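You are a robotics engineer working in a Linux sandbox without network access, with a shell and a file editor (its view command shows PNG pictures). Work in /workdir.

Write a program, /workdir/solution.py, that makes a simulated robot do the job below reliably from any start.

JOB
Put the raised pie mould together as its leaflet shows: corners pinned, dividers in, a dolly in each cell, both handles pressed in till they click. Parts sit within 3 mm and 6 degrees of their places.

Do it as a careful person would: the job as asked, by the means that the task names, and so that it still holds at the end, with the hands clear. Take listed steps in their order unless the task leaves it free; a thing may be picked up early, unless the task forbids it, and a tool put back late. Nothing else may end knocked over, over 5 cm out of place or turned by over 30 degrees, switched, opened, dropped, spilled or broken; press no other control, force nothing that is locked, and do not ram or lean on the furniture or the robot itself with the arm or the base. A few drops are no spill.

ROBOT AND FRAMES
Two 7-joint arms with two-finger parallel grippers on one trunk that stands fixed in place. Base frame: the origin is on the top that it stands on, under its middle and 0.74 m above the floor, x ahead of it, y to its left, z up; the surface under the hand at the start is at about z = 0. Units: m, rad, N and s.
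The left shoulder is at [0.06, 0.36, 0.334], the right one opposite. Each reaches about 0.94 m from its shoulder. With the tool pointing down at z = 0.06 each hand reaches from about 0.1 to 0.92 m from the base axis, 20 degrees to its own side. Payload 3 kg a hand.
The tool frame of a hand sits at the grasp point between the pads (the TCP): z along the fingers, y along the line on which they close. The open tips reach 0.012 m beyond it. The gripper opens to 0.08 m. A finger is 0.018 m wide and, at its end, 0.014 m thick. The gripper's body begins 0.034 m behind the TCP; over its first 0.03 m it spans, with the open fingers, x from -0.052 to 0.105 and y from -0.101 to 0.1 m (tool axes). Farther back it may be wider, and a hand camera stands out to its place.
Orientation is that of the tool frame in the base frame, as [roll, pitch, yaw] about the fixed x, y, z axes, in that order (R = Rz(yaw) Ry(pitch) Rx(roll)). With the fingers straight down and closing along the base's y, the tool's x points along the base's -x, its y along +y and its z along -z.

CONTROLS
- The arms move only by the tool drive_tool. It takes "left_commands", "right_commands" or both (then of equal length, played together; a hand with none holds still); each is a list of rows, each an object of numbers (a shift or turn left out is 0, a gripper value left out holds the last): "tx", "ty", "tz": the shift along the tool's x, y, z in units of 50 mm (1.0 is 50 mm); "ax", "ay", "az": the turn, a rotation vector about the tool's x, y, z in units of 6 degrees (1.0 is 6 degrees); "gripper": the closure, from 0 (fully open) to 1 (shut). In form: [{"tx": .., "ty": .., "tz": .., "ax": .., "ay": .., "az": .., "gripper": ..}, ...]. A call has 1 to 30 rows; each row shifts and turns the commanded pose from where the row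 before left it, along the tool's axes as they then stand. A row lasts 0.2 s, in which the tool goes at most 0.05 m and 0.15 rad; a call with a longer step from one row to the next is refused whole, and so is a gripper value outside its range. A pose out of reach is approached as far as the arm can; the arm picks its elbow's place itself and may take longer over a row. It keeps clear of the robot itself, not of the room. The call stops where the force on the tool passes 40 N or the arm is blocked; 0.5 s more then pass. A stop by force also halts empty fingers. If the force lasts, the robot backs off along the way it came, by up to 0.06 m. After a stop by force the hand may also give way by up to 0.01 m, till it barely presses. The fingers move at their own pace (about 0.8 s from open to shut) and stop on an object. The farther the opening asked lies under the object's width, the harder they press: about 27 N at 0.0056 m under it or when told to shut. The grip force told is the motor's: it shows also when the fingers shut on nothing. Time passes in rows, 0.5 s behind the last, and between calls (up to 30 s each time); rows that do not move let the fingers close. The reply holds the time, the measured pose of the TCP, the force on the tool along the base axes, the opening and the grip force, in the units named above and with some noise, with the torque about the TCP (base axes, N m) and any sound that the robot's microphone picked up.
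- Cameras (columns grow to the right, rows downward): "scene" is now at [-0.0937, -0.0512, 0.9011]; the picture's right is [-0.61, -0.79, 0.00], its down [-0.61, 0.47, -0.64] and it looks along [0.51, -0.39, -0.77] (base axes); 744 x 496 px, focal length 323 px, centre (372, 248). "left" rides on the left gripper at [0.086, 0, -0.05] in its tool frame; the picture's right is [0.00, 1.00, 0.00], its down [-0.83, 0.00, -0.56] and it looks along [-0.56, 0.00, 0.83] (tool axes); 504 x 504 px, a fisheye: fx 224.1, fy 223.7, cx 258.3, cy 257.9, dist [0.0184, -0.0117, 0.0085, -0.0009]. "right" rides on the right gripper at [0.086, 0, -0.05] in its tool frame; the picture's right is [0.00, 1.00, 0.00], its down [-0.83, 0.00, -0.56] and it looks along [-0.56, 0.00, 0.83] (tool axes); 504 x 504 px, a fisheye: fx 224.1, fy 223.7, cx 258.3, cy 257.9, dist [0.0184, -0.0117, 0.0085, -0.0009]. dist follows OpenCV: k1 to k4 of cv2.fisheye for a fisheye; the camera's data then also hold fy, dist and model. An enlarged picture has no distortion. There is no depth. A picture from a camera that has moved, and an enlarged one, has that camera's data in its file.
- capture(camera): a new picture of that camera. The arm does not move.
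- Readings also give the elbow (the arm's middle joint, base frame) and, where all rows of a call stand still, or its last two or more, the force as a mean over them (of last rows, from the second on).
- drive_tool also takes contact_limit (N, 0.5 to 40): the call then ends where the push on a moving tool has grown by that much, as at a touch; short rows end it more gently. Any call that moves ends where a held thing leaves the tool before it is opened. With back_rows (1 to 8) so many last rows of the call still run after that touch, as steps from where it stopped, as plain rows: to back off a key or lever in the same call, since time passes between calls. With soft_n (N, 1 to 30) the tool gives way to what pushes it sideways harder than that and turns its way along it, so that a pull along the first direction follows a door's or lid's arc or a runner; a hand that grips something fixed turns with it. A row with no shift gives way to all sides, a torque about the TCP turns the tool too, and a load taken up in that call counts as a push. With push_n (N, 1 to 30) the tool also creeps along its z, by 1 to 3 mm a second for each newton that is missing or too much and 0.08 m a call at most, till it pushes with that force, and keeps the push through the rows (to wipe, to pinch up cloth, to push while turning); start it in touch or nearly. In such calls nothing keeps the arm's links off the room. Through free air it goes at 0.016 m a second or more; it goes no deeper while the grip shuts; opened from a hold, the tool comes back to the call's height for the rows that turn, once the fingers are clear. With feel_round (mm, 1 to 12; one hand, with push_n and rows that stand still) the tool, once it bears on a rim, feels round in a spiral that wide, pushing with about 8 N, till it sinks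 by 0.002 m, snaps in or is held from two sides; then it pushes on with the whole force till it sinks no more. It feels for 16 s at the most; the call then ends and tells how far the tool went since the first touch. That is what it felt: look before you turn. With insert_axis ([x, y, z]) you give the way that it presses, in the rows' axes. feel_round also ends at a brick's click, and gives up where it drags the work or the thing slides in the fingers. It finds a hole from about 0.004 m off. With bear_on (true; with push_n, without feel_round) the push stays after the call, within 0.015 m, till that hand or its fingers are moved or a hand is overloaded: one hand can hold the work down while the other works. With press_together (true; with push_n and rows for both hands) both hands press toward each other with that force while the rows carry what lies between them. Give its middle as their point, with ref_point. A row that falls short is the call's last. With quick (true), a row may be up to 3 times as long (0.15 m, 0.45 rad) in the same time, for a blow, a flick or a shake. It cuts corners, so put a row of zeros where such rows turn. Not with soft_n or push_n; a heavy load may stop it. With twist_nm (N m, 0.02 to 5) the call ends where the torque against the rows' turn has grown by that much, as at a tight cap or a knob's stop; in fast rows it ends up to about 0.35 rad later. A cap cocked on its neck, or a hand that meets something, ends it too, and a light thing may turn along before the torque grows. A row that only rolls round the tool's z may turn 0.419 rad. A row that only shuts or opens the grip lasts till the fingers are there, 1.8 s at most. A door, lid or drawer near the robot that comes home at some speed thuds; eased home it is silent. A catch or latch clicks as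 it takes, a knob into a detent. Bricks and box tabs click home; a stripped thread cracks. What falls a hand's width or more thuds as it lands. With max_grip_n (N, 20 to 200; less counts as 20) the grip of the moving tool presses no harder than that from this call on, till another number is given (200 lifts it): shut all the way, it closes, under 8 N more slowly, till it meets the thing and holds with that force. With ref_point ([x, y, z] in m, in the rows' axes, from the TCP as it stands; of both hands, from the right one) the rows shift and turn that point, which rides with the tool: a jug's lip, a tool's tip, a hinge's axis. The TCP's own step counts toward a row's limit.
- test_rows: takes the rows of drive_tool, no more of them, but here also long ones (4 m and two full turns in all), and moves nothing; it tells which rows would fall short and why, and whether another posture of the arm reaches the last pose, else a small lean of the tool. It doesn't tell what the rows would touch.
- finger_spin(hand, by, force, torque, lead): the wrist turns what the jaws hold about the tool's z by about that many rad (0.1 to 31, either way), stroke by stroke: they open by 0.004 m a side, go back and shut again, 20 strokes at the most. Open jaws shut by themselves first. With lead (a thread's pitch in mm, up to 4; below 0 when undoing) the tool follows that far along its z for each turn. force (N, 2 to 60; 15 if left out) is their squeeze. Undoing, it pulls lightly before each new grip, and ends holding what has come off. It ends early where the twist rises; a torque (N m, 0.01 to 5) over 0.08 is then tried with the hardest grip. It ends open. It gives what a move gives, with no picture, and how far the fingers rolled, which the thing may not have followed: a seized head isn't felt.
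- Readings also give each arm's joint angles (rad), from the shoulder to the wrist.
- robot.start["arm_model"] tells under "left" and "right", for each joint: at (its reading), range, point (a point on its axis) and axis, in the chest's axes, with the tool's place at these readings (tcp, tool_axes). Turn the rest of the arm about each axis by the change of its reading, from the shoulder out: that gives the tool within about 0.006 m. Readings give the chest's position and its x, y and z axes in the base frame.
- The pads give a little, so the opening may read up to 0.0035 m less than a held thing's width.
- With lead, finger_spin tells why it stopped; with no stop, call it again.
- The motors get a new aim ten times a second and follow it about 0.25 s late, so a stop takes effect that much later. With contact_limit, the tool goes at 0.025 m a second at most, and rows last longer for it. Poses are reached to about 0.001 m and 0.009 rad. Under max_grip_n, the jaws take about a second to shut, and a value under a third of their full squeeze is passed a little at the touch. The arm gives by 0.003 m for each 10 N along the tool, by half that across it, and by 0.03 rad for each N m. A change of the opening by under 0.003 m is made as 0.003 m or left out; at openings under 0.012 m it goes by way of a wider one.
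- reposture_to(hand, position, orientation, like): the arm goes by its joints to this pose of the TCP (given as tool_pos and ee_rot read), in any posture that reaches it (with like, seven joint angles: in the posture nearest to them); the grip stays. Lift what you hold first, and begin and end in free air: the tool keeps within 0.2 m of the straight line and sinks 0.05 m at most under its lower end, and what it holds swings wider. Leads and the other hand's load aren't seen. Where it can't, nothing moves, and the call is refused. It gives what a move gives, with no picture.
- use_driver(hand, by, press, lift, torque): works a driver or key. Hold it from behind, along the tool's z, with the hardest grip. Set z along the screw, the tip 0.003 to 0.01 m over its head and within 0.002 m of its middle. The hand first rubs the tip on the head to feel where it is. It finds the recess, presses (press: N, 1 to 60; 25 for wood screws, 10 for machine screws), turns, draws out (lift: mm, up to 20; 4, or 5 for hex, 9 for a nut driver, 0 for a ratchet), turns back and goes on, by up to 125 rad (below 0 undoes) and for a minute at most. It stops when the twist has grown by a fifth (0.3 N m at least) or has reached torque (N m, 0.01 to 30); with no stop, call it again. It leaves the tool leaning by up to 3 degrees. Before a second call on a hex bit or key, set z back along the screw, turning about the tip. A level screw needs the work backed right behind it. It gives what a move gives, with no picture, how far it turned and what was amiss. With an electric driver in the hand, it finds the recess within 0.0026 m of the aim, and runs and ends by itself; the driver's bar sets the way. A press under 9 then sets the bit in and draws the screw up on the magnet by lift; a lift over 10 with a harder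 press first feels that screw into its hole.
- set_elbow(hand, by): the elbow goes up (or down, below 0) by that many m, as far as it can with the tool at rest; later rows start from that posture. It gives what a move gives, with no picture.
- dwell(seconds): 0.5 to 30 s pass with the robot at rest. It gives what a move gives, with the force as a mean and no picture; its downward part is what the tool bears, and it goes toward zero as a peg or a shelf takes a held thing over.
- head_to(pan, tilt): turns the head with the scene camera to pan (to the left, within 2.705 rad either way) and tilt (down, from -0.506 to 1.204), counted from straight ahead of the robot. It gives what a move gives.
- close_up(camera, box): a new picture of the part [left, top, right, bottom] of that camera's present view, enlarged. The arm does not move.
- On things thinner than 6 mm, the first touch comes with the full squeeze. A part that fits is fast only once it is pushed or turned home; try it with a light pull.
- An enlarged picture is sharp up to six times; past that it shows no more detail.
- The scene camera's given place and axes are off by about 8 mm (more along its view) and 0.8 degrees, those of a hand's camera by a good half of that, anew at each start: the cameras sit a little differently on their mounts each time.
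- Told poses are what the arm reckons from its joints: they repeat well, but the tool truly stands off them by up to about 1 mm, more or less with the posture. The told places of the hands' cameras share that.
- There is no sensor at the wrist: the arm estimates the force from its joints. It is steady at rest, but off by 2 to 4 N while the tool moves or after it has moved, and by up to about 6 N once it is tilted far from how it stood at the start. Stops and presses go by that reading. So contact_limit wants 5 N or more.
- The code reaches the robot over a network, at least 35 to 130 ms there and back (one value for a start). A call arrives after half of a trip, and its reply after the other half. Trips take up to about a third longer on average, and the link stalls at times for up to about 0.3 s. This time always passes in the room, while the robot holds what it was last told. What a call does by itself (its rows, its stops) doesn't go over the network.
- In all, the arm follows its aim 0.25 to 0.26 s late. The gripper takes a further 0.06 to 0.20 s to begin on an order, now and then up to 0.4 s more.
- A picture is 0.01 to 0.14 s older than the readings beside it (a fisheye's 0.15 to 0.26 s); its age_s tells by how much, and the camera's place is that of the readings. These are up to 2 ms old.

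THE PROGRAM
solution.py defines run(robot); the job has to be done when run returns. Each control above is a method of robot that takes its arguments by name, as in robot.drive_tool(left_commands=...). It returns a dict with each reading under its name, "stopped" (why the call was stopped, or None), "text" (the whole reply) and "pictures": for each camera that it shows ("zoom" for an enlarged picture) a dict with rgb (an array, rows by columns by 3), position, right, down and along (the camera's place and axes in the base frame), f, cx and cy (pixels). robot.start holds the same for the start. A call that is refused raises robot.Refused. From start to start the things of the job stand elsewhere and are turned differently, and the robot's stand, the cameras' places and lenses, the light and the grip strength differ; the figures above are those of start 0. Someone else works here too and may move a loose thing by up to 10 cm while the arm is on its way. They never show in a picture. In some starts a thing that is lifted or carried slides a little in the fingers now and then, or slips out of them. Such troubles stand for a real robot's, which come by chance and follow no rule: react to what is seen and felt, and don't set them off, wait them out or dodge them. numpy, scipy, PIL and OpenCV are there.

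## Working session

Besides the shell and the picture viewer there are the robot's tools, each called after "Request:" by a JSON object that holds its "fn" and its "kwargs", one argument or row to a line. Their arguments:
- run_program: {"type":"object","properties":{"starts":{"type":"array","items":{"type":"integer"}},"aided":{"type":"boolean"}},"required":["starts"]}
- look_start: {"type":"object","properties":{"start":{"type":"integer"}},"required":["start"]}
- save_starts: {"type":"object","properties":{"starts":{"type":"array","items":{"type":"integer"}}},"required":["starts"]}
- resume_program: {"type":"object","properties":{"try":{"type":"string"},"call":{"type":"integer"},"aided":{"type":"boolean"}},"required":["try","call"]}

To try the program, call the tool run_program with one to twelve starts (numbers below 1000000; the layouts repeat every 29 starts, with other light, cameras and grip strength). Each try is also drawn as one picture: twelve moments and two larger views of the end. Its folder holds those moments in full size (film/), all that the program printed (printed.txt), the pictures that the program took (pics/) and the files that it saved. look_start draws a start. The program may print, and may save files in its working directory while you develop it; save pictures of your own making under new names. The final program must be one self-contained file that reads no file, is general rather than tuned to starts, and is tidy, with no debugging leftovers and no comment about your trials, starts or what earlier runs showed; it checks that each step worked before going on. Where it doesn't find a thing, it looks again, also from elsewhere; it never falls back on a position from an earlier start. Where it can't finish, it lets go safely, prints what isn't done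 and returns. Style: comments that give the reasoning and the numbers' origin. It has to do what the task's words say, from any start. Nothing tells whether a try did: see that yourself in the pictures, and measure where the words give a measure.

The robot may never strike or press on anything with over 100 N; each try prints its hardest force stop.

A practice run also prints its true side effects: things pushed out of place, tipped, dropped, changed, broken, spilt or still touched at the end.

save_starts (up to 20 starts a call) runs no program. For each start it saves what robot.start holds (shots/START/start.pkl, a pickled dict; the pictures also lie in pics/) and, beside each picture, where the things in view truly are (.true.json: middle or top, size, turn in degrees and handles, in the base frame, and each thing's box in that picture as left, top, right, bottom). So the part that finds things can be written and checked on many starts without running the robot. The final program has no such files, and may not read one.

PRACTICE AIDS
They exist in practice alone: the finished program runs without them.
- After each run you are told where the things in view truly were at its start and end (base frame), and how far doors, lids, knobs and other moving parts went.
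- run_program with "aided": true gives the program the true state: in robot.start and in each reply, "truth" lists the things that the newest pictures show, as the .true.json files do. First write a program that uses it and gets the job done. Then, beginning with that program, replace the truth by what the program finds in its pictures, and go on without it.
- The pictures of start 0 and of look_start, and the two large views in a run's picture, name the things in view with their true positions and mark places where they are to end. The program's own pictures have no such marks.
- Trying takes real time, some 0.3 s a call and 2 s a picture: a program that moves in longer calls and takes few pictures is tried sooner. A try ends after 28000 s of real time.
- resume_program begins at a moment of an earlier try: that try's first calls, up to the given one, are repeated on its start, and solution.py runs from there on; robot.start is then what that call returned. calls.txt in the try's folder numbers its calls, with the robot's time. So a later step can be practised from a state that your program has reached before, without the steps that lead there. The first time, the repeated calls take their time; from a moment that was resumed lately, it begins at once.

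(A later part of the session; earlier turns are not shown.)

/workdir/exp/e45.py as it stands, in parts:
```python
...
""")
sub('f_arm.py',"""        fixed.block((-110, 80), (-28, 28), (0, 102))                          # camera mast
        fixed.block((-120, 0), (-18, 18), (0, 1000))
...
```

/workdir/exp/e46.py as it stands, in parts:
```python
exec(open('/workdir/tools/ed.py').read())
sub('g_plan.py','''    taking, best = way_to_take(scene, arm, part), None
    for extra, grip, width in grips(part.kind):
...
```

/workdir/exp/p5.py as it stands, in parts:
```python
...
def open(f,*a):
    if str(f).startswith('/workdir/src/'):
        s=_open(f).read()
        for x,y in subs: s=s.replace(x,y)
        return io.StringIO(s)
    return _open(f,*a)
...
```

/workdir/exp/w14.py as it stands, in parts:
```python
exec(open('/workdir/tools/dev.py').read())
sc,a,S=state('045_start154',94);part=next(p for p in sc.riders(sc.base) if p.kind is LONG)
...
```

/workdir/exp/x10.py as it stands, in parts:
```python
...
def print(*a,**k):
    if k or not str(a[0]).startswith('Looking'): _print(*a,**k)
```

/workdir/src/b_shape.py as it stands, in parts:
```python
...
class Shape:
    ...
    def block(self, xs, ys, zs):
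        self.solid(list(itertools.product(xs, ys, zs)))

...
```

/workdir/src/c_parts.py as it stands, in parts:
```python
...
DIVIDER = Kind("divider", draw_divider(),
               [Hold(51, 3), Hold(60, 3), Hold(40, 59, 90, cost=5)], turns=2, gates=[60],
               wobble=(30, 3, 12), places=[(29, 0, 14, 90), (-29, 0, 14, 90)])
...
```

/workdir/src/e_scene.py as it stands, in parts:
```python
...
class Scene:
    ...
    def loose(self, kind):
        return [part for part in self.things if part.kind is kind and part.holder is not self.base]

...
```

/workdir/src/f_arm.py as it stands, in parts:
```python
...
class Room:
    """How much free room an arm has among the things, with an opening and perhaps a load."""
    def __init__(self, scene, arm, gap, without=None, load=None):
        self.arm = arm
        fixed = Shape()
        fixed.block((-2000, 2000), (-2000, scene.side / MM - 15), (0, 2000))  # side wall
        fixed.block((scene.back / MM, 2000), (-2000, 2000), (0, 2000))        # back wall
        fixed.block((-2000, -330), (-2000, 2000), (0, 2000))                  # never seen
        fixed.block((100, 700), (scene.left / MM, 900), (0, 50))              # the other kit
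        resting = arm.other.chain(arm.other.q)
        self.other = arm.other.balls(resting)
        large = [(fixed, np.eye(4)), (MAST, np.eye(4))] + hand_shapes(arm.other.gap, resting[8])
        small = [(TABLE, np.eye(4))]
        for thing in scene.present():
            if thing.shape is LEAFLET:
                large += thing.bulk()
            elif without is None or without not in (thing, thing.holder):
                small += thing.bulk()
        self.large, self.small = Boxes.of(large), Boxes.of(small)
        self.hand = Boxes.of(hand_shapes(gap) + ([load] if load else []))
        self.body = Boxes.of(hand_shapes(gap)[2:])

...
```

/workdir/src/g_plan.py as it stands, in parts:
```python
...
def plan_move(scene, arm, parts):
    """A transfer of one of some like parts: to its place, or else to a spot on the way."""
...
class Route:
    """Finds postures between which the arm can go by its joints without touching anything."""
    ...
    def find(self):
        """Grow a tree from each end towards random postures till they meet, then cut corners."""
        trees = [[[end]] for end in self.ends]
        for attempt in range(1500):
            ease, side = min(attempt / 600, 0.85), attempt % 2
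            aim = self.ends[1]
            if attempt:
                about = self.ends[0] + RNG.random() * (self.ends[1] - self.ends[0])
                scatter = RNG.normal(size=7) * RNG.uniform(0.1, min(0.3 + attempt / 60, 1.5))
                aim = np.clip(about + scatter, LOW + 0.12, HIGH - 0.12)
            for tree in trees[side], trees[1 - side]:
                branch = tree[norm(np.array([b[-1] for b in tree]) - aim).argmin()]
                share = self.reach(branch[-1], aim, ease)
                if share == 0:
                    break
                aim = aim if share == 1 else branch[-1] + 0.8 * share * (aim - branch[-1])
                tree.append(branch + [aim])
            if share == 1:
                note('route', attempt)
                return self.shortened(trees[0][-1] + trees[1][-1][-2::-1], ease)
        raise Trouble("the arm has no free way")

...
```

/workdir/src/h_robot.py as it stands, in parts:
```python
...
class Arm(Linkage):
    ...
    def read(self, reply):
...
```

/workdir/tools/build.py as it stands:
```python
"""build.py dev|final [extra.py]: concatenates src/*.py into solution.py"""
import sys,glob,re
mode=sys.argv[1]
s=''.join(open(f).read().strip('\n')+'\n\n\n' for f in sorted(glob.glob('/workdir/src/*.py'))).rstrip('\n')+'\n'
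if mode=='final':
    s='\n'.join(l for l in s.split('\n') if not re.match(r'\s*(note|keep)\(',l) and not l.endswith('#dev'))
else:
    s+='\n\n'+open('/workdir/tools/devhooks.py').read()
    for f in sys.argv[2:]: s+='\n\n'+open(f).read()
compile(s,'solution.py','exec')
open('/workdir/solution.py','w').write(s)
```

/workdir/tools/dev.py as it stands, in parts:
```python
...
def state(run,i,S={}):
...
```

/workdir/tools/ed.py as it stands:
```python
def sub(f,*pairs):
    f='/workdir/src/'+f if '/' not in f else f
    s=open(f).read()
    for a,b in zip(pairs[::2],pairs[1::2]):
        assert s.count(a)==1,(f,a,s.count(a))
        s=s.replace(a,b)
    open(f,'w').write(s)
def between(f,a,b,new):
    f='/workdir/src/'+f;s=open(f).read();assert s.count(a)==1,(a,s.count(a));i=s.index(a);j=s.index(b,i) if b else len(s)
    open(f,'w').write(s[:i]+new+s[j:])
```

Request:
{"fn": "resume_program", "kwargs": {
  "try": "045_start154",
  "call": 423
}}

```text
start 154: the program ran to its end; ended at 862 s after 49 calls; force stops 0; side effects: none; picture: runs/046_start154/film.png
truly, at the start (base frame, m): mould base middle [0.272, -0.398, 0.007], turned 175.0 degrees; long mould wall middle [0.351, -0.081, 0.044], turned -97.0 degrees; short mould wall middle [0.298, -0.018, 0.044], turned -97.0 degrees; copper divider middle [0.238, -0.011, 0.048], turned -97.0 degrees; long mould wall middle [0.41, -0.088, 0.044], turned -97.0 degrees; short mould wall middle [0.285, -0.13, 0.044], turned -97.0 degrees; copper divider middle [0.225, -0.122, 0.048], turned -97.0 degrees; corner pin middle [0.426, -0.525, 0.048], turned -89.0 degrees; corner pin middle [0.426, -0.568, 0.048], turned -89.0 degrees; corner pin middle [0.472, -0.523, 0.048], turned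 -89.0 degrees; corner pin middle [0.472, -0.567, 0.048], turned -89.0 degrees; pie dolly middle [0.189, -0.534, 0.045], turned -35.0 degrees; pie dolly middle [0.547, -0.598, 0.045], turned -131.0 degrees; pie dolly middle [0.29, -0.564, 0.045], turned -4.0 degrees; mould handle middle [0.381, -0.506, 0.043], turned 1.0 degrees; mould handle middle [0.382, -0.588, 0.043], turned 1.0 degrees
truly, at the end (base frame, m): mould base middle [0.362, -0.361, 0.007], turned -147.0 degrees; long mould wall middle [0.38, -0.388, 0.04], turned -146.0 degrees; short mould wall middle [0.437, -0.311, 0.04], turned 123.0 degrees; copper divider middle [0.386, -0.345, 0.053], turned 124.0 degrees; long mould wall middle [0.344, -0.334, 0.04], turned 34.0 degrees; short mould wall middle [0.287, -0.411, 0.04], turned 124.0 degrees; copper divider middle [0.338, -0.377, 0.053], turned 123.0 degrees; corner pin middle [0.419, -0.284, 0.049], turned -11.0 degrees; corner pin middle [0.269, -0.385, 0.049], turned -125.0 degrees; corner pin middle [0.454, -0.337, 0.049], turned -6.0 degrees; corner pin middle [0.304, -0.438, 0.049], turned -124.0 degrees; pie dolly middle [0.411, -0.33, 0.059], turned 33.0 degrees; pie dolly middle [0.313, -0.393, 0.059], turned 123.0 degrees; pie dolly middle [0.362, -0.361, 0.059], turned 33.0 degrees; mould handle middle [0.262, -0.427, 0.025], turned 33.0 degrees; mould handle middle [0.462, -0.295, 0.026], turned 34.0 degrees
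The mould is together: every part is in its place and both handles have clicked.
```

Request:
{"fn": "resume_program", "kwargs": {
  "try": "045_start155",
  "call": 289
}}

```text
start 155: the program ran to its end; ended at 752 s after 105 calls; force stops 0; side effects: none; picture: runs/047_start155/film.png
truly, at the start (base frame, m): mould base middle [0.33, -0.279, 0.007], turned -95.0 degrees; long mould wall middle [0.377, 0.001, 0.044], turned -90.0 degrees; short mould wall middle [0.317, 0.057, 0.044], turned -90.0 degrees; copper divider middle [0.257, 0.058, 0.048], turned -90.0 degrees; long mould wall middle [0.437, 0.001, 0.044], turned -90.0 degrees; short mould wall middle [0.317, -0.055, 0.044], turned -90.0 degrees; copper divider middle [0.257, -0.054, 0.048], turned -90.0 degrees; corner pin middle [0.376, -0.522, 0.048], turned -105.0 degrees; corner pin middle [0.364, -0.564, 0.048], turned -105.0 degrees; corner pin middle [0.421, -0.533, 0.048], turned -105.0 degrees; corner pin middle [0.409, -0.575, 0.048], turned -105.0 degrees; pie dolly middle [0.445, -0.368, 0.045], turned -41.0 degrees; pie dolly middle [0.192, -0.238, 0.045], turned -8.0 degrees; pie dolly middle [0.162, -0.491, 0.045], turned -7.0 degrees; mould handle middle [0.337, -0.492, 0.043], turned -15.0 degrees; mould handle middle [0.317, -0.571, 0.043], turned -15.0 degrees
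truly, at the end (base frame, m): mould base middle [0.33, -0.278, 0.007], turned -95.0 degrees; long mould wall middle [0.362, -0.281, 0.04], turned -95.0 degrees; short mould wall middle [0.337, -0.189, 0.04], turned 175.0 degrees; copper divider middle [0.257, 0.058, 0.048], turned -90.0 degrees; long mould wall middle [0.298, -0.276, 0.04], turned 85.0 degrees; short mould wall middle [0.322, -0.368, 0.04], turned 175.0 degrees; copper divider middle [0.257, -0.054, 0.048], turned -90.0 degrees; corner pin middle [0.369, -0.191, 0.049], turned -50.0 degrees; corner pin middle [0.305, -0.185, 0.049], turned -47.0 degrees; corner pin middle [0.291, -0.366, 0.049], turned 8.0 degrees; corner pin middle [0.354, -0.371, 0.049], turned -116.0 degrees; pie dolly middle [0.445, -0.368, 0.045], turned -41.0 degrees; pie dolly middle [0.192, -0.238, 0.045], turned -8.0 degrees; pie dolly middle [0.162, -0.491, 0.045], turned -7.0 degrees; mould handle middle [0.337, -0.491, 0.043], turned -15.0 degrees; mould handle middle [0.316, -0.571, 0.043], turned -15.0 degrees
The mould is together: every part is in its place and both handles have clicked.
```

```bash
cd /workdir && grep -h "route" runs/045_*/log.txt | awk '{print $3}' | sort -n | tail -25 | tr '\n' ' '; echo; grep -h "route" runs/043_*/log.txt | awk '{print $3}' | sort -n | tail -25 | tr '\n' ' '; echo; grep -B1 "no free way" runs/045_*/log.txt | cut -c1-220; cat > exp/w15.py <<'EOF'
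exec(open('/workdir/tools/dev.py').read())
for run,i in ('045_start157',64),('045_start161',57):
    sc,a,S=state(run,i)
    M=[np.array(l.split()[2:],float) for l in open(f'runs/{run}/moves.txt') if int(l.split()[0])==i+1]
    a.q=M[0][3:10];a.gap=.013
    p=plan_move(sc,a,sc.loose(DIVIDER));print(a.q,p.over_part,p.over_place,p.cost)
    for k in range(3):
        t=time.time();r=Route(Room(sc,a,.013),a.q,p.over_part)
        try: print(len(r.find()),r.at_ends.ravel(),time.time()-t)
        except Trouble: print('none',r.at_ends.ravel(),time.time()-t)
EOF
OMP_NUM_THREADS=1 python exp/w15.py
```

```text
151 151 152 174 179 183 215 221 238 292 294 304 305 317 325 336 374 397 415 426 503 629 657 881 970 
60 61 66 67 77 78 81 84 84 85 87 92 103 135 137 138 140 142 143 159 165 196 234 433 497 
runs/045_start157/log.txt-[65] MOVE divider base [-0.029  0.   ] cost 6.2 lean 0.60 [-0.1 -1.6  1.7  3.   1.1  1.6 -1.5] [-1.7 -0.3  0.2  2.7  0.5  1.2  0.5] t 526.9
runs/045_start157/log.txt:[65] TROUBLE the arm has no free way
--
runs/045_start161/log.txt-[58] MOVE divider base [-0.029  0.   ] cost 7.8 lean 0.80 [-0.1 -1.6  1.7  2.9  0.9  1.7 -1.4] [-0.6 -0.   0.2  2.4 -0.1  1.5 -0.1] t 448.9
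runs/045_start161/log.txt:[58] TROUBLE the arm has no free way
[ 0.005 -0.501 -0.003  1.852  0.     1.796  0.002] [ 0.821 -0.494  0.146  2.922 -0.348  1.415 -0.412] [-1.145 -0.213 -0.504  2.639  0.457  1.32   0.548] 5.095313693033846
route 0
1 [0.068 0.039 0.593 0.051 0.039 0.194] 0.011147737503051758
route 0
1 [0.068 0.039 0.593 0.051 0.039 0.194] 0.01105809211730957
route 0
1 [0.068 0.039 0.593 0.051 0.039 0.194] 0.011054754257202148
[ 0.002 -0.499  0.002  1.85  -0.003  1.798  0.003] [-0.1   -1.621  1.726  2.939  0.937  1.723 -1.448] [-0.565 -0.014  0.242  2.411 -0.094  1.542 -0.096] 7.620476677895825
route 940
3 [0.068 0.039 0.593 0.021 0.039 0.13 ] 3.6866681575775146
route 510
4 [0.068 0.039 0.593 0.021 0.039 0.13 ] 2.2313711643218994
route 1099
4 [0.068 0.039 0.593 0.021 0.039 0.13 ] 4.335709571838379
```

```bash
cd /workdir && python - <<'EOF'
exec(open('/workdir/tools/ed.py').read())
sub('f_arm.py',"fixed.block((-2000, -330), (-2000, 2000), (0, 2000))                  # never seen","fixed.block((-2000, -400), (-2000, 2000), (0, 2000))                  # behind, unseen")
sub('g_plan.py',"for attempt in range(1500):","for attempt in range(3000):")
EOF
OMP_NUM_THREADS=1 python exp/w15.py | tail -6; cp -r src bak/src_047; python tools/build.py dev
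```

```text
route 327
3 [0.068 0.039 0.593 0.023 0.039 0.13 ] 1.6276235580444336
route 506
3 [0.068 0.039 0.593 0.023 0.039 0.13 ] 2.242553949356079
route 920
4 [0.068 0.039 0.593 0.023 0.039 0.13 ] 4.043146848678589
```

Request:
{"fn": "run_program", "kwargs": {
  "starts": [164,165,166,167,168,169,170,171,172,173,174,175]
}}

```text
start 164: the program ran to its end; ended at 888 s after 490 calls; force stops 0; side effects: none; picture: runs/048_start164/film.png
truly, at the start (base frame, m): mould base middle [0.304, -0.428, 0.007], turned -10.0 degrees; long mould wall middle [0.292, -0.186, 0.044], turned -97.0 degrees; short mould wall middle [0.239, -0.123, 0.044], turned -97.0 degrees; copper divider middle [0.179, -0.116, 0.048], turned -97.0 degrees; long mould wall middle [0.351, -0.194, 0.044], turned -97.0 degrees; short mould wall middle [0.225, -0.234, 0.044], turned -97.0 degrees; copper divider middle [0.166, -0.227, 0.048], turned -97.0 degrees; corner pin middle [0.368, -0.593, 0.048], turned -79.0 degrees; corner pin middle [0.375, -0.636, 0.048], turned -79.0 degrees; corner pin middle [0.414, -0.584, 0.048], turned -79.0 degrees; corner pin middle [0.421, -0.627, 0.048], turned -79.0 degrees; pie dolly middle [0.598, -0.654, 0.045], turned -90.0 degrees; mould handle middle [0.32, -0.582, 0.043], turned 11.0 degrees; mould handle middle [0.336, -0.662, 0.043], turned 11.0 degrees; pin block middle [0.374, -0.614, 0.016], turned -79.0 degrees; pie mould leaflet middle [0.589, -0.348, 0.133], turned -87.0 degrees
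truly, at the end (base frame, m): mould base middle [0.343, -0.479, 0.007], turned 7.0 degrees; long mould wall middle [0.347, -0.511, 0.04], turned -173.0 degrees; short mould wall middle [0.432, -0.468, 0.04], turned -83.0 degrees; copper divider middle [0.372, -0.476, 0.053], turned 97.0 degrees; long mould wall middle [0.339, -0.447, 0.04], turned 7.0 degrees; short mould wall middle [0.254, -0.491, 0.04], turned -83.0 degrees; copper divider middle [0.315, -0.483, 0.053], turned 97.0 degrees; corner pin middle [0.429, -0.436, 0.049], turned -38.0 degrees; corner pin middle [0.25, -0.459, 0.049], turned -84.0 degrees; corner pin middle [0.437, -0.499, 0.049], turned -38.0 degrees; corner pin middle [0.258, -0.522, 0.049], turned -108.0 degrees; pie dolly middle [0.345, -0.479, 0.059], turned 98.0 degrees; pie dolly middle [0.286, -0.487, 0.059], turned -82.0 degrees; pie dolly middle [0.403, -0.471, 0.059], turned -172.0 degrees; mould handle middle [0.224, -0.494, 0.025], turned -173.0 degrees; mould handle middle [0.462, -0.464, 0.025], turned 7.0 degrees
The mould is together: every part is in its place and both handles have clicked.

start 165: the program ran to its end; ended at 775 s after 432 calls; force stops 0; side effects: none; picture: runs/048_start165/film.png
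truly, at the start (base frame, m): mould base middle [0.226, -0.31, 0.007], turned 93.0 degrees; long mould wall middle [0.413, -0.025, 0.044], turned -100.0 degrees; short mould wall middle [0.364, 0.041, 0.044], turned -100.0 degrees; copper divider middle [0.305, 0.051, 0.048], turned -100.0 degrees; long mould wall middle [0.472, -0.036, 0.044], turned -100.0 degrees; short mould wall middle [0.344, -0.07, 0.044], turned -100.0 degrees; copper divider middle [0.285, -0.059, 0.048], turned -100.0 degrees; corner pin middle [0.422, -0.555, 0.048], turned -103.0 degrees; corner pin middle [0.411, -0.597, 0.048], turned -103.0 degrees; corner pin middle [0.467, -0.565, 0.048], turned -103.0 degrees; corner pin middle [0.456, -0.607, 0.048], turned -103.0 degrees; pie dolly middle [0.382, -0.439, 0.045], turned -119.0 degrees; pie dolly middle [0.243, -0.528, 0.045], turned -130.0 degrees; pie dolly middle [0.391, -0.304, 0.045], turned -122.0 degrees; mould handle middle [0.383, -0.526, 0.043], turned -13.0 degrees; mould handle middle [0.364, -0.606, 0.043], turned -13.0 degrees
truly, at the end (base frame, m): mould base middle [0.297, -0.278, 0.007], turned 93.0 degrees; long mould wall middle [0.329, -0.277, 0.04], turned -87.0 degrees; short mould wall middle [0.291, -0.188, 0.04], turned -177.0 degrees; copper divider middle [0.294, -0.249, 0.053], turned -177.0 degrees; long mould wall middle [0.265, -0.28, 0.04], turned 93.0 degrees; short mould wall middle [0.302, -0.368, 0.04], turned -177.0 degrees; copper divider middle [0.298, -0.308, 0.053], turned -177.0 degrees; corner pin middle [0.323, -0.187, 0.049], turned -36.0 degrees; corner pin middle [0.26, -0.19, 0.049], turned -153.0 degrees; corner pin middle [0.334, -0.367, 0.049], turned -130.0 degrees;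 corner pin middle [0.27, -0.37, 0.049], turned -156.0 degrees; pie dolly middle [0.298, -0.279, 0.059], turned -87.0 degrees; pie dolly middle [0.3, -0.337, 0.059], turned -177.0 degrees; pie dolly middle [0.294, -0.221, 0.059], turned -87.0 degrees; mould handle middle [0.29, -0.158, 0.025], turned 93.0 degrees; mould handle middle [0.303, -0.398, 0.025], turned -87.0 degrees
The mould is together: every part is in its place and both handles have clicked.

start 166: the program ran to its end; ended at 3282 s after 1265 calls; force stops 0; side effects: none; picture: runs/048_start166/film.png
truly, at the start (base frame, m): mould base middle [0.293, -0.367, 0.007], turned 18.0 degrees; long mould wall middle [0.346, -0.106, 0.044], turned -83.0 degrees; short mould wall middle [0.279, -0.058, 0.044], turned -83.0 degrees; copper divider middle [0.22, -0.066, 0.048], turned -83.0 degrees; long mould wall middle [0.406, -0.098, 0.044], turned -83.0 degrees; short mould wall middle [0.294, -0.169, 0.044], turned -83.0 degrees; copper divider middle [0.235, -0.177, 0.048], turned -83.0 degrees; corner pin middle [0.399, -0.588, 0.048], turned -89.0 degrees; corner pin middle [0.399, -0.631, 0.048], turned -89.0 degrees; corner pin middle [0.445, -0.586, 0.048], turned -89.0 degrees; corner pin middle [0.445, -0.63, 0.048], turned -89.0 degrees; pie dolly middle [0.385, -0.729, 0.045], turned 81.0 degrees; pie dolly middle [0.253, -0.581, 0.045], turned -88.0 degrees; mould handle middle [0.354, -0.569, 0.043], turned 1.0 degrees; mould handle middle [0.356, -0.651, 0.043], turned 1.0 degrees; pin block middle [0.402, -0.609, 0.016], turned -89.0 degrees
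truly, at the end (base frame, m): mould base middle [0.371, -0.421, 0.007], turned 18.0 degrees; long mould wall middle [0.31, -0.11, 0.026], turned -83.0 degrees; short mould wall middle [0.456, -0.394, 0.04], turned 109.0 degrees; copper divider middle [0.22, -0.066, 0.048], turned -82.0 degrees; long mould wall middle [0.381, -0.452, 0.04], turned -162.0 degrees; short mould wall middle [0.285, -0.448, 0.04], turned -73.0 degrees; copper divider middle [0.234, -0.177, 0.048], turned -82.0 degrees; corner pin middle [0.374, -0.584, 0.048], turned -92.0 degrees; corner pin middle [0.374, -0.627, 0.048], turned -91.0 degrees; corner pin middle [0.42, -0.583, 0.048], turned -91.0 degrees; corner pin middle [0.417, -0.629, 0.048], turned -91.0 degrees; pie dolly middle [0.385, -0.729, 0.045], turned 81.0 degrees; pie dolly middle [0.088, -0.624, 0.045], turned -14.0 degrees; pie dolly middle [0.253, -0.581, 0.045], turned -88.0 degrees; mould handle middle [0.33, -0.564, 0.043], turned -1.0 degrees; mould handle middle [0.328, -0.645, 0.043], turned -1.0 degrees
Looking again, because the long wall has slipped out of the fingers.
Looking again, because the arm does not take the posture that was planned.
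Looking again, because the long wall is not to be seen.
Looking again, because the long wall is not to be seen.
Looking again, because the fingers shut to 0.0 mm on the long wall.
Looking again, because the hand has no way to get at the long wall.
Looking again, because the hand has no way to get at the long wall.
Looking again, because the hand has no way to get at the long wall.
Looking again, because the hand has no way to get at the long wall.
Looking again, because the hand has no way to get at the long wall.
Looking again, because the long wall is not to be seen.
Looking again, because the fingers shut to 0.0 mm on the long wall.
Looking again, because the long wall lies where the hand has no grip on it.
Looking again, because the fingers shut to 0.0 mm on the long wall.
Not finished, because the fingers shut to 0.0 mm on the long wall. Not in place: 1 x long wall, 4 x pin, 2 x divider, 3 x dolly, 2 x handle.

start 167: the program ran to its end; ended at 827 s after 480 calls; force stops 0; side effects: none; picture: runs/048_start167/film.png
truly, at the start (base frame, m): mould base middle [0.363, -0.169, 0.007], turned -75.0 degrees; long mould wall middle [0.397, 0.105, 0.044], turned -90.0 degrees; short mould wall middle [0.337, 0.161, 0.044], turned -90.0 degrees; copper divider middle [0.277, 0.16, 0.048], turned -90.0 degrees; long mould wall middle [0.457, 0.105, 0.044], turned -90.0 degrees; short mould wall middle [0.338, 0.049, 0.044], turned -90.0 degrees; copper divider middle [0.278, 0.048, 0.048], turned -90.0 degrees; corner pin middle [0.422, -0.459, 0.048], turned -99.0 degrees; corner pin middle [0.414, -0.502, 0.048], turned -99.0 degrees; corner pin middle [0.468, -0.466, 0.048], turned -99.0 degrees; corner pin middle [0.46, -0.509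, 0.048], turned -99.0 degrees; pie dolly middle [0.205, -0.196, 0.045], turned -113.0 degrees; pie dolly middle [0.211, -0.287, 0.045], turned -121.0 degrees; pie dolly middle [0.184, -0.493, 0.045], turned 52.0 degrees; mould handle middle [0.381, -0.433, 0.043], turned -9.0 degrees; mould handle middle [0.367, -0.514, 0.043], turned -9.0 degrees
truly, at the end (base frame, m): mould base middle [0.361, -0.173, 0.007], turned -74.0 degrees; long mould wall middle [0.33, -0.182, 0.04], turned 106.0 degrees; short mould wall middle [0.336, -0.087, 0.04], turned -164.0 degrees; copper divider middle [0.353, -0.146, 0.053], turned -164.0 degrees; long mould wall middle [0.392, -0.164, 0.04], turned -74.0 degrees; short mould wall middle [0.386, -0.26, 0.04], turned -163.0 degrees; copper divider middle [0.368, -0.201, 0.053], turned -164.0 degrees; corner pin middle [0.367, -0.078, 0.049], turned -21.0 degrees; corner pin middle [0.306, -0.096, 0.049], turned -91.0 degrees; corner pin middle [0.416, -0.251, 0.049], turned -119.0 degrees; corner pin middle [0.356, -0.269, 0.049], turned -142.0 degrees; pie dolly middle [0.344, -0.117, 0.059], turned -74.0 degrees; pie dolly middle [0.361, -0.173, 0.059], turned 106.0 degrees; pie dolly middle [0.378, -0.231, 0.059], turned 106.0 degrees; mould handle middle [0.328, -0.058, 0.025], turned 106.0 degrees; mould handle middle [0.394, -0.288, 0.025], turned -73.0 degrees
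Looking again, because the dolly is not where it was.
Looking again, because the dolly is not where it was.
Looking again, because the dolly is not where it was.
The mould is together: every part is in its place and both handles have clicked.

start 168: the program ran to its end; ended at 856 s after 482 calls; force stops 0; side effects: none; picture: runs/048_start168/film.png
truly, at the start (base frame, m): mould base middle [0.354, -0.098, 0.007], turned 7.0 degrees; long mould wall middle [0.323, 0.09, 0.044], turned -88.0 degrees; short mould wall middle [0.26, 0.144, 0.044], turned -88.0 degrees; copper divider middle [0.2, 0.141, 0.048], turned -88.0 degrees; long mould wall middle [0.383, 0.093, 0.044], turned -88.0 degrees; short mould wall middle [0.265, 0.032, 0.044], turned -88.0 degrees; copper divider middle [0.205, 0.029, 0.048], turned -88.0 degrees; corner pin middle [0.344, -0.451, 0.048], turned -81.0 degrees; corner pin middle [0.349, -0.494, 0.048], turned -81.0 degrees; corner pin middle [0.39, -0.443, 0.048], turned -81.0 degrees; corner pin middle [0.395, -0.486, 0.048], turned -81.0 degrees; pie dolly middle [0.152, -0.212, 0.045], turned -2.0 degrees; pie dolly middle [0.296, -0.282, 0.045], turned -178.0 degrees; pie dolly middle [0.144, -0.509, 0.045], turned 146.0 degrees; mould handle middle [0.297, -0.438, 0.043], turned 9.0 degrees; mould handle middle [0.309, -0.519, 0.043], turned 9.0 degrees
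truly, at the end (base frame, m): mould base middle [0.354, -0.099, 0.007], turned 6.0 degrees; long mould wall middle [0.358, -0.131, 0.04], turned -174.0 degrees; short mould wall middle [0.443, -0.089, 0.04], turned -84.0 degrees; copper divider middle [0.384, -0.096, 0.053], turned 97.0 degrees; long mould wall middle [0.351, -0.067, 0.04], turned 7.0 degrees; short mould wall middle [0.265, -0.109, 0.04], turned -84.0 degrees; copper divider middle [0.326, -0.103, 0.053], turned -84.0 degrees; corner pin middle [0.447, -0.12, 0.049], turned -39.0 degrees; corner pin middle [0.268, -0.141, 0.049], turned -127.0 degrees; corner pin middle [0.44, -0.057, 0.049], turned -39.0 degrees; corner pin middle [0.261, -0.078, 0.049], turned -39.0 degrees; pie dolly middle [0.414, -0.091, 0.059], turned -85.0 degrees; pie dolly middle [0.353, -0.099, 0.059], turned -174.0 degrees; pie dolly middle [0.295, -0.106, 0.059], turned -173.0 degrees; mould handle middle [0.473, -0.085, 0.025], turned 6.0 degrees; mould handle middle [0.235, -0.112, 0.025], turned -173.0 degrees
Looking again, because the base is not where it was.
Looking again, because the fingers shut to 0.0 mm on the dolly.
The mould is together: every part is in its place and both handles have clicked.

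start 169: the program ran to its end; ended at 3109 s after 1224 calls; force stops 0; side effects: none; picture: runs/048_start169/film.png
truly, at the start (base frame, m): mould base middle [0.238, -0.291, 0.007], turned -93.0 degrees; long mould wall middle [0.246, 0.046, 0.044], turned -106.0 degrees; short mould wall middle [0.204, 0.116, 0.044], turned -106.0 degrees; copper divider middle [0.146, 0.133, 0.048], turned -106.0 degrees; long mould wall middle [0.304, 0.03, 0.044], turned -106.0 degrees; short mould wall middle [0.173, 0.008, 0.044], turned -106.0 degrees; copper divider middle [0.115, 0.025, 0.048], turned -106.0 degrees; corner pin middle [0.383, -0.425, 0.048], turned -84.0 degrees; corner pin middle [0.386, -0.468, 0.048], turned -84.0 degrees; corner pin middle [0.429, -0.419, 0.048], turned -84.0 degrees; corner pin middle [0.433, -0.462, 0.048], turned -84.0 degrees; pie dolly middle [0.405, -0.216, 0.045], turned 173.0 degrees; pie dolly middle [0.064, -0.201, 0.045], turned -65.0 degrees; pie dolly middle [0.179, -0.474, 0.045], turned -174.0 degrees; mould handle middle [0.336, -0.41, 0.043], turned 6.0 degrees; mould handle middle [0.345, -0.492, 0.043], turned 6.0 degrees
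truly, at the end (base frame, m): mould base middle [0.299, -0.222, 0.007], turned -92.0 degrees; long mould wall middle [0.331, -0.223, 0.04], turned -92.0 degrees; short mould wall middle [0.302, -0.132, 0.04], turned -2.0 degrees; copper divider middle [0.299, -0.192, 0.053], turned -3.0 degrees; long mould wall middle [0.267, -0.22, 0.04], turned 88.0 degrees; short mould wall middle [0.295, -0.312, 0.04], turned 178.0 degrees; copper divider middle [0.297, -0.25, 0.053], turned 178.0 degrees; corner pin middle [0.271, -0.13, 0.049], turned -52.0 degrees; corner pin middle [0.263, -0.311, 0.049], turned -92.0 degrees; corner pin middle [0.335, -0.133, 0.049], turned -52.0 degrees; corner pin middle [0.327, -0.313, 0.049], turned -92.0 degrees; pie dolly middle [0.299, -0.223, 0.059], turned -92.0 degrees; pie dolly middle [0.302, -0.162, 0.059], turned -2.0 degrees; pie dolly middle [0.298, -0.279, 0.059], turned 178.0 degrees; mould handle middle [0.304, -0.102, 0.025], turned 88.0 degrees; mould handle middle [0.586, -0.529, 0.008], turned -156.0 degrees
Looking again, because the arm was stopped on its way.
Looking again, because the hand has no way to get at the handle.
Looking again, because the hand has no way to get at the handle.
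Looking again, because the handle is not to be seen.
Looking again, because the handle is not where it was.
Looking again, because the handle is not to be seen.
Looking again, because the handle is not where it was.
Looking again, because the hand has no way to get at the handle.
Looking again, because the handle is not to be seen.
Looking again, because the handle is not to be seen.
Looking again, because the handle lies where the hand has no grip on it.
Looking again, because the handle lies where the hand has no grip on it.
Looking again, because the handle lies where the hand has no grip on it.
Looking again, because the handle lies where the hand has no grip on it.
Looking again, because the rack is not to be seen.
Looking again, because the handle lies where the hand has no grip on it.
Looking again, because the rack is not to be seen.
Looking again, because the handle lies where the hand has no grip on it.
Not finished, because the handle lies where the hand has no grip on it. Not in place: 1 x handle.

start 170: the program ran to its end; ended at 1064 s after 545 calls; force stops 0; side effects: none; picture: runs/048_start170/film.png
truly, at the start (base frame, m): mould base middle [0.243, -0.569, 0.007], turned -176.0 degrees; long mould wall middle [0.323, -0.261, 0.044], turned -110.0 degrees; short mould wall middle [0.287, -0.188, 0.044], turned -110.0 degrees; copper divider middle [0.23, -0.167, 0.048], turned -110.0 degrees; long mould wall middle [0.379, -0.282, 0.044], turned -110.0 degrees; short mould wall middle [0.247, -0.293, 0.044], turned -110.0 degrees; copper divider middle [0.191, -0.272, 0.048], turned -110.0 degrees; corner pin middle [0.393, -0.764, 0.048], turned -83.0 degrees; corner pin middle [0.398, -0.807, 0.048], turned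 -83.0 degrees; corner pin middle [0.439, -0.757, 0.048], turned -83.0 degrees; corner pin middle [0.444, -0.8, 0.048], turned -83.0 degrees; pie dolly middle [0.277, -0.688, 0.045], turned -153.0 degrees; pie dolly middle [0.316, -0.465, 0.045], turned -157.0 degrees; pie dolly middle [0.437, -0.486, 0.045], turned 78.0 degrees; mould handle middle [0.346, -0.75, 0.043], turned 7.0 degrees; mould handle middle [0.357, -0.831, 0.043], turned 7.0 degrees
truly, at the end (base frame, m): mould base middle [0.243, -0.569, 0.007], turned -176.0 degrees; long mould wall middle [0.246, -0.601, 0.04], turned -176.0 degrees; short mould wall middle [0.333, -0.563, 0.04], turned 94.0 degrees; copper divider middle [0.273, -0.567, 0.053], turned 94.0 degrees; long mould wall middle [0.241, -0.537, 0.04], turned 4.0 degrees; short mould wall middle [0.153, -0.575, 0.04], turned 94.0 degrees; copper divider middle [0.214, -0.57, 0.053], turned 94.0 degrees; corner pin middle [0.331, -0.531, 0.049], turned -144.0 degrees; corner pin middle [0.151, -0.543, 0.049], turned -176.0 degrees; corner pin middle [0.336, -0.595, 0.049], turned -41.0 degrees; corner pin middle [0.156, -0.607, 0.049], turned -176.0 degrees; pie dolly middle [0.184, -0.573, 0.059], turned -176.0 degrees; pie dolly middle [0.301, -0.565, 0.059], turned -176.0 degrees; pie dolly middle [0.243, -0.569, 0.059], turned 94.0 degrees; mould handle middle [0.363, -0.561, 0.025], turned 4.0 degrees; mould handle middle [0.123, -0.577, 0.025], turned -176.0 degrees
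Looking again, because the handle has slipped out of the fingers.
The mould is together: every part is in its place and both handles have clicked.

start 171: the program ran to its end; ended at 838 s after 461 calls; force stops 0; side effects: none; picture: runs/048_start171/film.png
truly, at the start (base frame, m): mould base middle [0.363, -0.193, 0.007], turned -79.0 degrees; long mould wall middle [0.355, 0.105, 0.044], turned -85.0 degrees; short mould wall middle [0.29, 0.156, 0.044], turned -85.0 degrees; copper divider middle [0.231, 0.15, 0.048], turned -85.0 degrees; long mould wall middle [0.415, 0.111, 0.044], turned -85.0 degrees; short mould wall middle [0.301, 0.044, 0.044], turned -85.0 degrees; copper divider middle [0.241, 0.039, 0.048], turned -85.0 degrees; corner pin middle [0.352, -0.429, 0.048], turned -108.0 degrees; corner pin middle [0.338, -0.47, 0.048], turned -108.0 degrees; corner pin middle [0.396, -0.443, 0.048], turned -108.0 degrees; corner pin middle [0.382, -0.484, 0.048], turned -108.0 degrees; pie dolly middle [0.163, -0.24, 0.045], turned -85.0 degrees; pie dolly middle [0.215, -0.103, 0.045], turned -59.0 degrees; pie dolly middle [0.164, -0.507, 0.045], turned 86.0 degrees; mould handle middle [0.316, -0.397, 0.043], turned -18.0 degrees; mould handle middle [0.29, -0.474, 0.043], turned -18.0 degrees
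truly, at the end (base frame, m): mould base middle [0.363, -0.193, 0.007], turned -79.0 degrees; long mould wall middle [0.331, -0.199, 0.04], turned 101.0 degrees; short mould wall middle [0.345, -0.104, 0.04], turned -169.0 degrees; copper divider middle [0.356, -0.164, 0.053], turned 11.0 degrees; long mould wall middle [0.394, -0.187, 0.04], turned -79.0 degrees; short mould wall middle [0.38, -0.281, 0.04], turned -168.0 degrees; copper divider middle [0.367, -0.222, 0.053], turned -169.0 degrees; corner pin middle [0.377, -0.098, 0.049], turned -34.0 degrees; corner pin middle [0.314, -0.11, 0.049], turned -107.0 degrees; corner pin middle [0.411, -0.275, 0.049], turned -124.0 degrees; corner pin middle [0.349, -0.287, 0.049], turned -124.0 degrees; pie dolly middle [0.362, -0.193, 0.059], turned -169.0 degrees; pie dolly middle [0.351, -0.136, 0.059], turned -79.0 degrees; pie dolly middle [0.374, -0.251, 0.059], turned 102.0 degrees; mould handle middle [0.339, -0.075, 0.025], turned 101.0 degrees; mould handle middle [0.386, -0.31, 0.025], turned 101.0 degrees
Looking again, because the dolly is not where it was.
Looking again, because the hand has no way to move a dolly.
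Looking again, because the hand has no way to move a dolly.
The mould is together: every part is in its place and both handles have clicked.

start 172: the program ran to its end; ended at 1285 s after 663 calls; force stops 0; side effects: none; picture: runs/048_start172/film.png
truly, at the start (base frame, m): mould base middle [0.336, -0.47, 0.007], turned -172.0 degrees; long mould wall middle [0.366, -0.26, 0.044], turned -93.0 degrees; short mould wall middle [0.309, -0.201, 0.044], turned -93.0 degrees; copper divider middle [0.249, -0.197, 0.048], turned -93.0 degrees; long mould wall middle [0.426, -0.263, 0.044], turned -93.0 degrees; short mould wall middle [0.303, -0.312, 0.044], turned -93.0 degrees; copper divider middle [0.243, -0.309, 0.048], turned -93.0 degrees; corner pin middle [0.33, -0.691, 0.048], turned -95.0 degrees; corner pin middle [0.325, -0.733, 0.048], turned -95.0 degrees; corner pin middle [0.376, -0.694, 0.048], turned -95.0 degrees; corner pin middle [0.371, -0.737, 0.048], turned -95.0 degrees; pie dolly middle [0.36, -0.828, 0.045], turned 180.0 degrees; pie dolly middle [0.186, -0.665, 0.045], turned -50.0 degrees; pie dolly middle [0.095, -0.669, 0.045], turned 18.0 degrees; mould handle middle [0.287, -0.667, 0.043], turned -5.0 degrees; mould handle middle [0.28, -0.748, 0.043], turned -5.0 degrees
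truly, at the end (base frame, m): mould base middle [0.34, -0.491, 0.007], turned -165.0 degrees; long mould wall middle [0.349, -0.522, 0.04], turned -165.0 degrees; short mould wall middle [0.427, -0.467, 0.04], turned -75.0 degrees; copper divider middle [0.369, -0.483, 0.053], turned 105.0 degrees; long mould wall middle [0.332, -0.46, 0.04], turned 15.0 degrees; short mould wall middle [0.254, -0.514, 0.04], turned 105.0 degrees; copper divider middle [0.313, -0.498, 0.053], turned -75.0 degrees; corner pin middle [0.436, -0.498, 0.049], turned -31.0 degrees; corner pin middle [0.262, -0.545, 0.049], turned 40.0 degrees; corner pin middle [0.418, -0.436, 0.049], turned -30.0 degrees; corner pin middle [0.245, -0.483, 0.049], turned -142.0 degrees; pie dolly middle [0.285, -0.506, 0.059], turned 105.0 degrees; pie dolly middle [0.398, -0.475, 0.059], turned 15.0 degrees; pie dolly middle [0.342, -0.49, 0.059], turned 105.0 degrees; mould handle middle [0.456, -0.46, 0.025], turned 15.0 degrees; mould handle middle [0.224, -0.522, 0.025], turned -165.0 degrees
Looking again, because the arm was stopped on its way.
Looking again, because the divider did not come out freely.
Looking again, because the hands have no way to pass the divider.
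Looking again, because the hands have no way to pass the divider.
Looking again, because the hands have no way to pass the divider.
The mould is together: every part is in its place and both handles have clicked.

start 173: the program ran to its end; ended at 1341 s after 623 calls; force stops 0; side effects: none; picture: runs/048_start173/film.png
truly, at the start (base frame, m): mould base middle [0.411, -0.408, 0.007], turned -76.0 degrees; long mould wall middle [0.298, -0.136, 0.044], turned -90.0 degrees; short mould wall middle [0.237, -0.08, 0.044], turned -90.0 degrees; copper divider middle [0.177, -0.081, 0.048], turned -90.0 degrees; long mould wall middle [0.358, -0.136, 0.044], turned -90.0 degrees; short mould wall middle [0.238, -0.192, 0.044], turned -90.0 degrees; copper divider middle [0.178, -0.193, 0.048], turned -90.0 degrees; corner pin middle [0.421, -0.656, 0.048], turned -73.0 degrees; corner pin middle [0.432, -0.697, 0.048], turned -73.0 degrees; corner pin middle [0.465, -0.641, 0.048], turned -73.0 degrees; corner pin middle [0.477, -0.683, 0.048], turned -73.0 degrees; pie dolly middle [0.255, -0.687, 0.045], turned 104.0 degrees; pie dolly middle [0.119, -0.562, 0.045], turned 40.0 degrees; pie dolly middle [0.249, -0.363, 0.045], turned 105.0 degrees; mould handle middle [0.372, -0.65, 0.043], turned 17.0 degrees; mould handle middle [0.396, -0.728, 0.043], turned 17.0 degrees
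truly, at the end (base frame, m): mould base middle [0.408, -0.402, 0.007], turned -76.0 degrees; long mould wall middle [0.439, -0.394, 0.04], turned -76.0 degrees; short mould wall middle [0.43, -0.49, 0.04], turned -166.0 degrees; copper divider middle [0.415, -0.43, 0.053], turned -166.0 degrees; long mould wall middle [0.377, -0.41, 0.04], turned 104.0 degrees; short mould wall middle [0.387, -0.315, 0.04], turned -166.0 degrees; copper divider middle [0.401, -0.374, 0.053], turned -166.0 degrees; corner pin middle [0.399, -0.498, 0.049], turned -31.0 degrees; corner pin middle [0.356, -0.323, 0.049], turned -96.0 degrees; corner pin middle [0.462, -0.482, 0.049], turned -31.0 degrees; corner pin middle [0.417, -0.307, 0.049], turned -97.0 degrees; pie dolly middle [0.395, -0.344, 0.059], turned 14.0 degrees; pie dolly middle [0.408, -0.402, 0.059], turned -166.0 degrees; pie dolly middle [0.422, -0.458, 0.059], turned 14.0 degrees; mould handle middle [0.437, -0.519, 0.025], turned 104.0 degrees; mould handle middle [0.546, -0.752, 0.008], turned 107.0 degrees
Looking again, because the dolly has slipped out of the fingers.
Looking again, because the handle has slipped out of the fingers.
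Looking again, because the hand has no way to get at the handle.
Looking again, because the hand has no way to get at the handle.
Looking again, because the hand has no way to get at the handle.
Looking again, because the hand has no way to get at the handle.
Looking again, because the hand has no way to get at the handle.
Looking again, because the hand has no way to get at the handle.
Looking again, because the hand has no way to get at the handle.
Not finished, because the hand has no way to get at the handle. Not in place: 1 x handle.

start 174: the program ran to its end; ended at 687 s after 421 calls; force stops 0; side effects: none; picture: runs/048_start174/film.png
truly, at the start (base frame, m): mould base middle [0.377, -0.489, 0.007], turned -89.0 degrees; long mould wall middle [0.344, -0.222, 0.044], turned -85.0 degrees; short mould wall middle [0.279, -0.172, 0.044], turned -85.0 degrees; copper divider middle [0.22, -0.177, 0.048], turned -85.0 degrees; long mould wall middle [0.404, -0.216, 0.044], turned -85.0 degrees; short mould wall middle [0.29, -0.283, 0.044], turned -85.0 degrees; copper divider middle [0.23, -0.289, 0.048], turned -85.0 degrees; corner pin middle [0.414, -0.726, 0.048], turned -127.0 degrees; corner pin middle [0.388, -0.76, 0.048], turned -127.0 degrees; corner pin middle [0.452, -0.753, 0.048], turned -127.0 degrees; corner pin middle [0.425, -0.787, 0.048], turned -127.0 degrees; pie dolly middle [0.102, -0.633, 0.045], turned 110.0 degrees; pie dolly middle [0.202, -0.64, 0.045], turned -52.0 degrees; pie dolly middle [0.152, -0.485, 0.045], turned -137.0 degrees; mould handle middle [0.39, -0.683, 0.043], turned -37.0 degrees; mould handle middle [0.341, -0.749, 0.043], turned -37.0 degrees
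truly, at the end (base frame, m): mould base middle [0.377, -0.489, 0.007], turned -89.0 degrees; long mould wall middle [0.345, -0.49, 0.04], turned 91.0 degrees; short mould wall middle [0.379, -0.579, 0.04], turned -179.0 degrees; copper divider middle [0.377, -0.519, 0.053], turned -179.0 degrees; long mould wall middle [0.409, -0.489, 0.04], turned -88.0 degrees; short mould wall middle [0.375, -0.399, 0.04], turned 1.0 degrees; copper divider middle [0.376, -0.46, 0.053], turned -179.0 degrees; corner pin middle [0.411, -0.579, 0.049], turned -133.0 degrees; corner pin middle [0.407, -0.399, 0.049], turned -110.0 degrees; corner pin middle [0.347, -0.581, 0.049], turned -160.0 degrees; corner pin middle [0.343, -0.4, 0.049], turned -157.0 degrees; pie dolly middle [0.377, -0.489, 0.059], turned 91.0 degrees; pie dolly middle [0.375, -0.43, 0.059], turned 1.0 degrees; pie dolly middle [0.378, -0.548, 0.059], turned -178.0 degrees; mould handle middle [0.38, -0.609, 0.025], turned -89.0 degrees; mould handle middle [0.374, -0.369, 0.025], turned -89.0 degrees
The mould is together: every part is in its place and both handles have clicked.

start 175: the program ran to its end; ended at 1254 s after 624 calls; force stops 0; side effects: none; picture: runs/048_start175/film.png
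truly, at the start (base frame, m): mould base middle [0.355, -0.305, 0.007], turned -56.0 degrees; long mould wall middle [0.308, -0.034, 0.044], turned -84.0 degrees; short mould wall middle [0.242, 0.015, 0.044], turned -84.0 degrees; copper divider middle [0.182, 0.009, 0.048], turned -84.0 degrees; long mould wall middle [0.367, -0.028, 0.044], turned -84.0 degrees; short mould wall middle [0.254, -0.096, 0.044], turned -84.0 degrees; copper divider middle [0.194, -0.103, 0.048], turned -84.0 degrees; corner pin middle [0.413, -0.517, 0.048], turned -97.0 degrees; corner pin middle [0.406, -0.56, 0.048], turned -97.0 degrees; corner pin middle [0.459, -0.522, 0.048], turned -97.0 degrees; corner pin middle [0.452, -0.565, 0.048], turned -97.0 degrees; pie dolly middle [0.162, -0.477, 0.045], turned -51.0 degrees; pie dolly middle [0.183, -0.216, 0.045], turned -91.0 degrees; pie dolly middle [0.28, -0.498, 0.045], turned -155.0 degrees; mould handle middle [0.37, -0.492, 0.043], turned -7.0 degrees; mould handle middle [0.36, -0.573, 0.043], turned -7.0 degrees
truly, at the end (base frame, m): mould base middle [0.355, -0.305, 0.007], turned -56.0 degrees; long mould wall middle [0.328, -0.323, 0.04], turned 124.0 degrees; short mould wall middle [0.405, -0.379, 0.04], turned -146.0 degrees; copper divider middle [0.371, -0.329, 0.053], turned -146.0 degrees; long mould wall middle [0.382, -0.287, 0.04], turned -56.0 degrees; short mould wall middle [0.305, -0.23, 0.04], turned -146.0 degrees; copper divider middle [0.339, -0.281, 0.053], turned -146.0 degrees; corner pin middle [0.432, -0.362, 0.049], turned -102.0 degrees; corner pin middle [0.332, -0.213, 0.049], turned -56.0 degrees; corner pin middle [0.379, -0.397, 0.049], turned -57.0 degrees; corner pin middle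 [0.278, -0.248, 0.049], turned -77.0 degrees; pie dolly middle [0.355, -0.306, 0.059], turned -56.0 degrees; pie dolly middle [0.323, -0.255, 0.059], turned -56.0 degrees; pie dolly middle [0.388, -0.354, 0.059], turned 124.0 degrees; mould handle middle [0.422, -0.404, 0.025], turned -56.0 degrees; mould handle middle [0.288, -0.205, 0.025], turned 124.0 degrees
Looking again, because the dolly has slipped out of the fingers.
Looking again, because the hand has no way to get at the dolly.
Looking again, because the arm fell short.
Looking again, because the arm was stopped on its way.
Looking again, because the hands have no way to pass the dolly.
The mould is together: every part is in its place and both handles have clicked.
```

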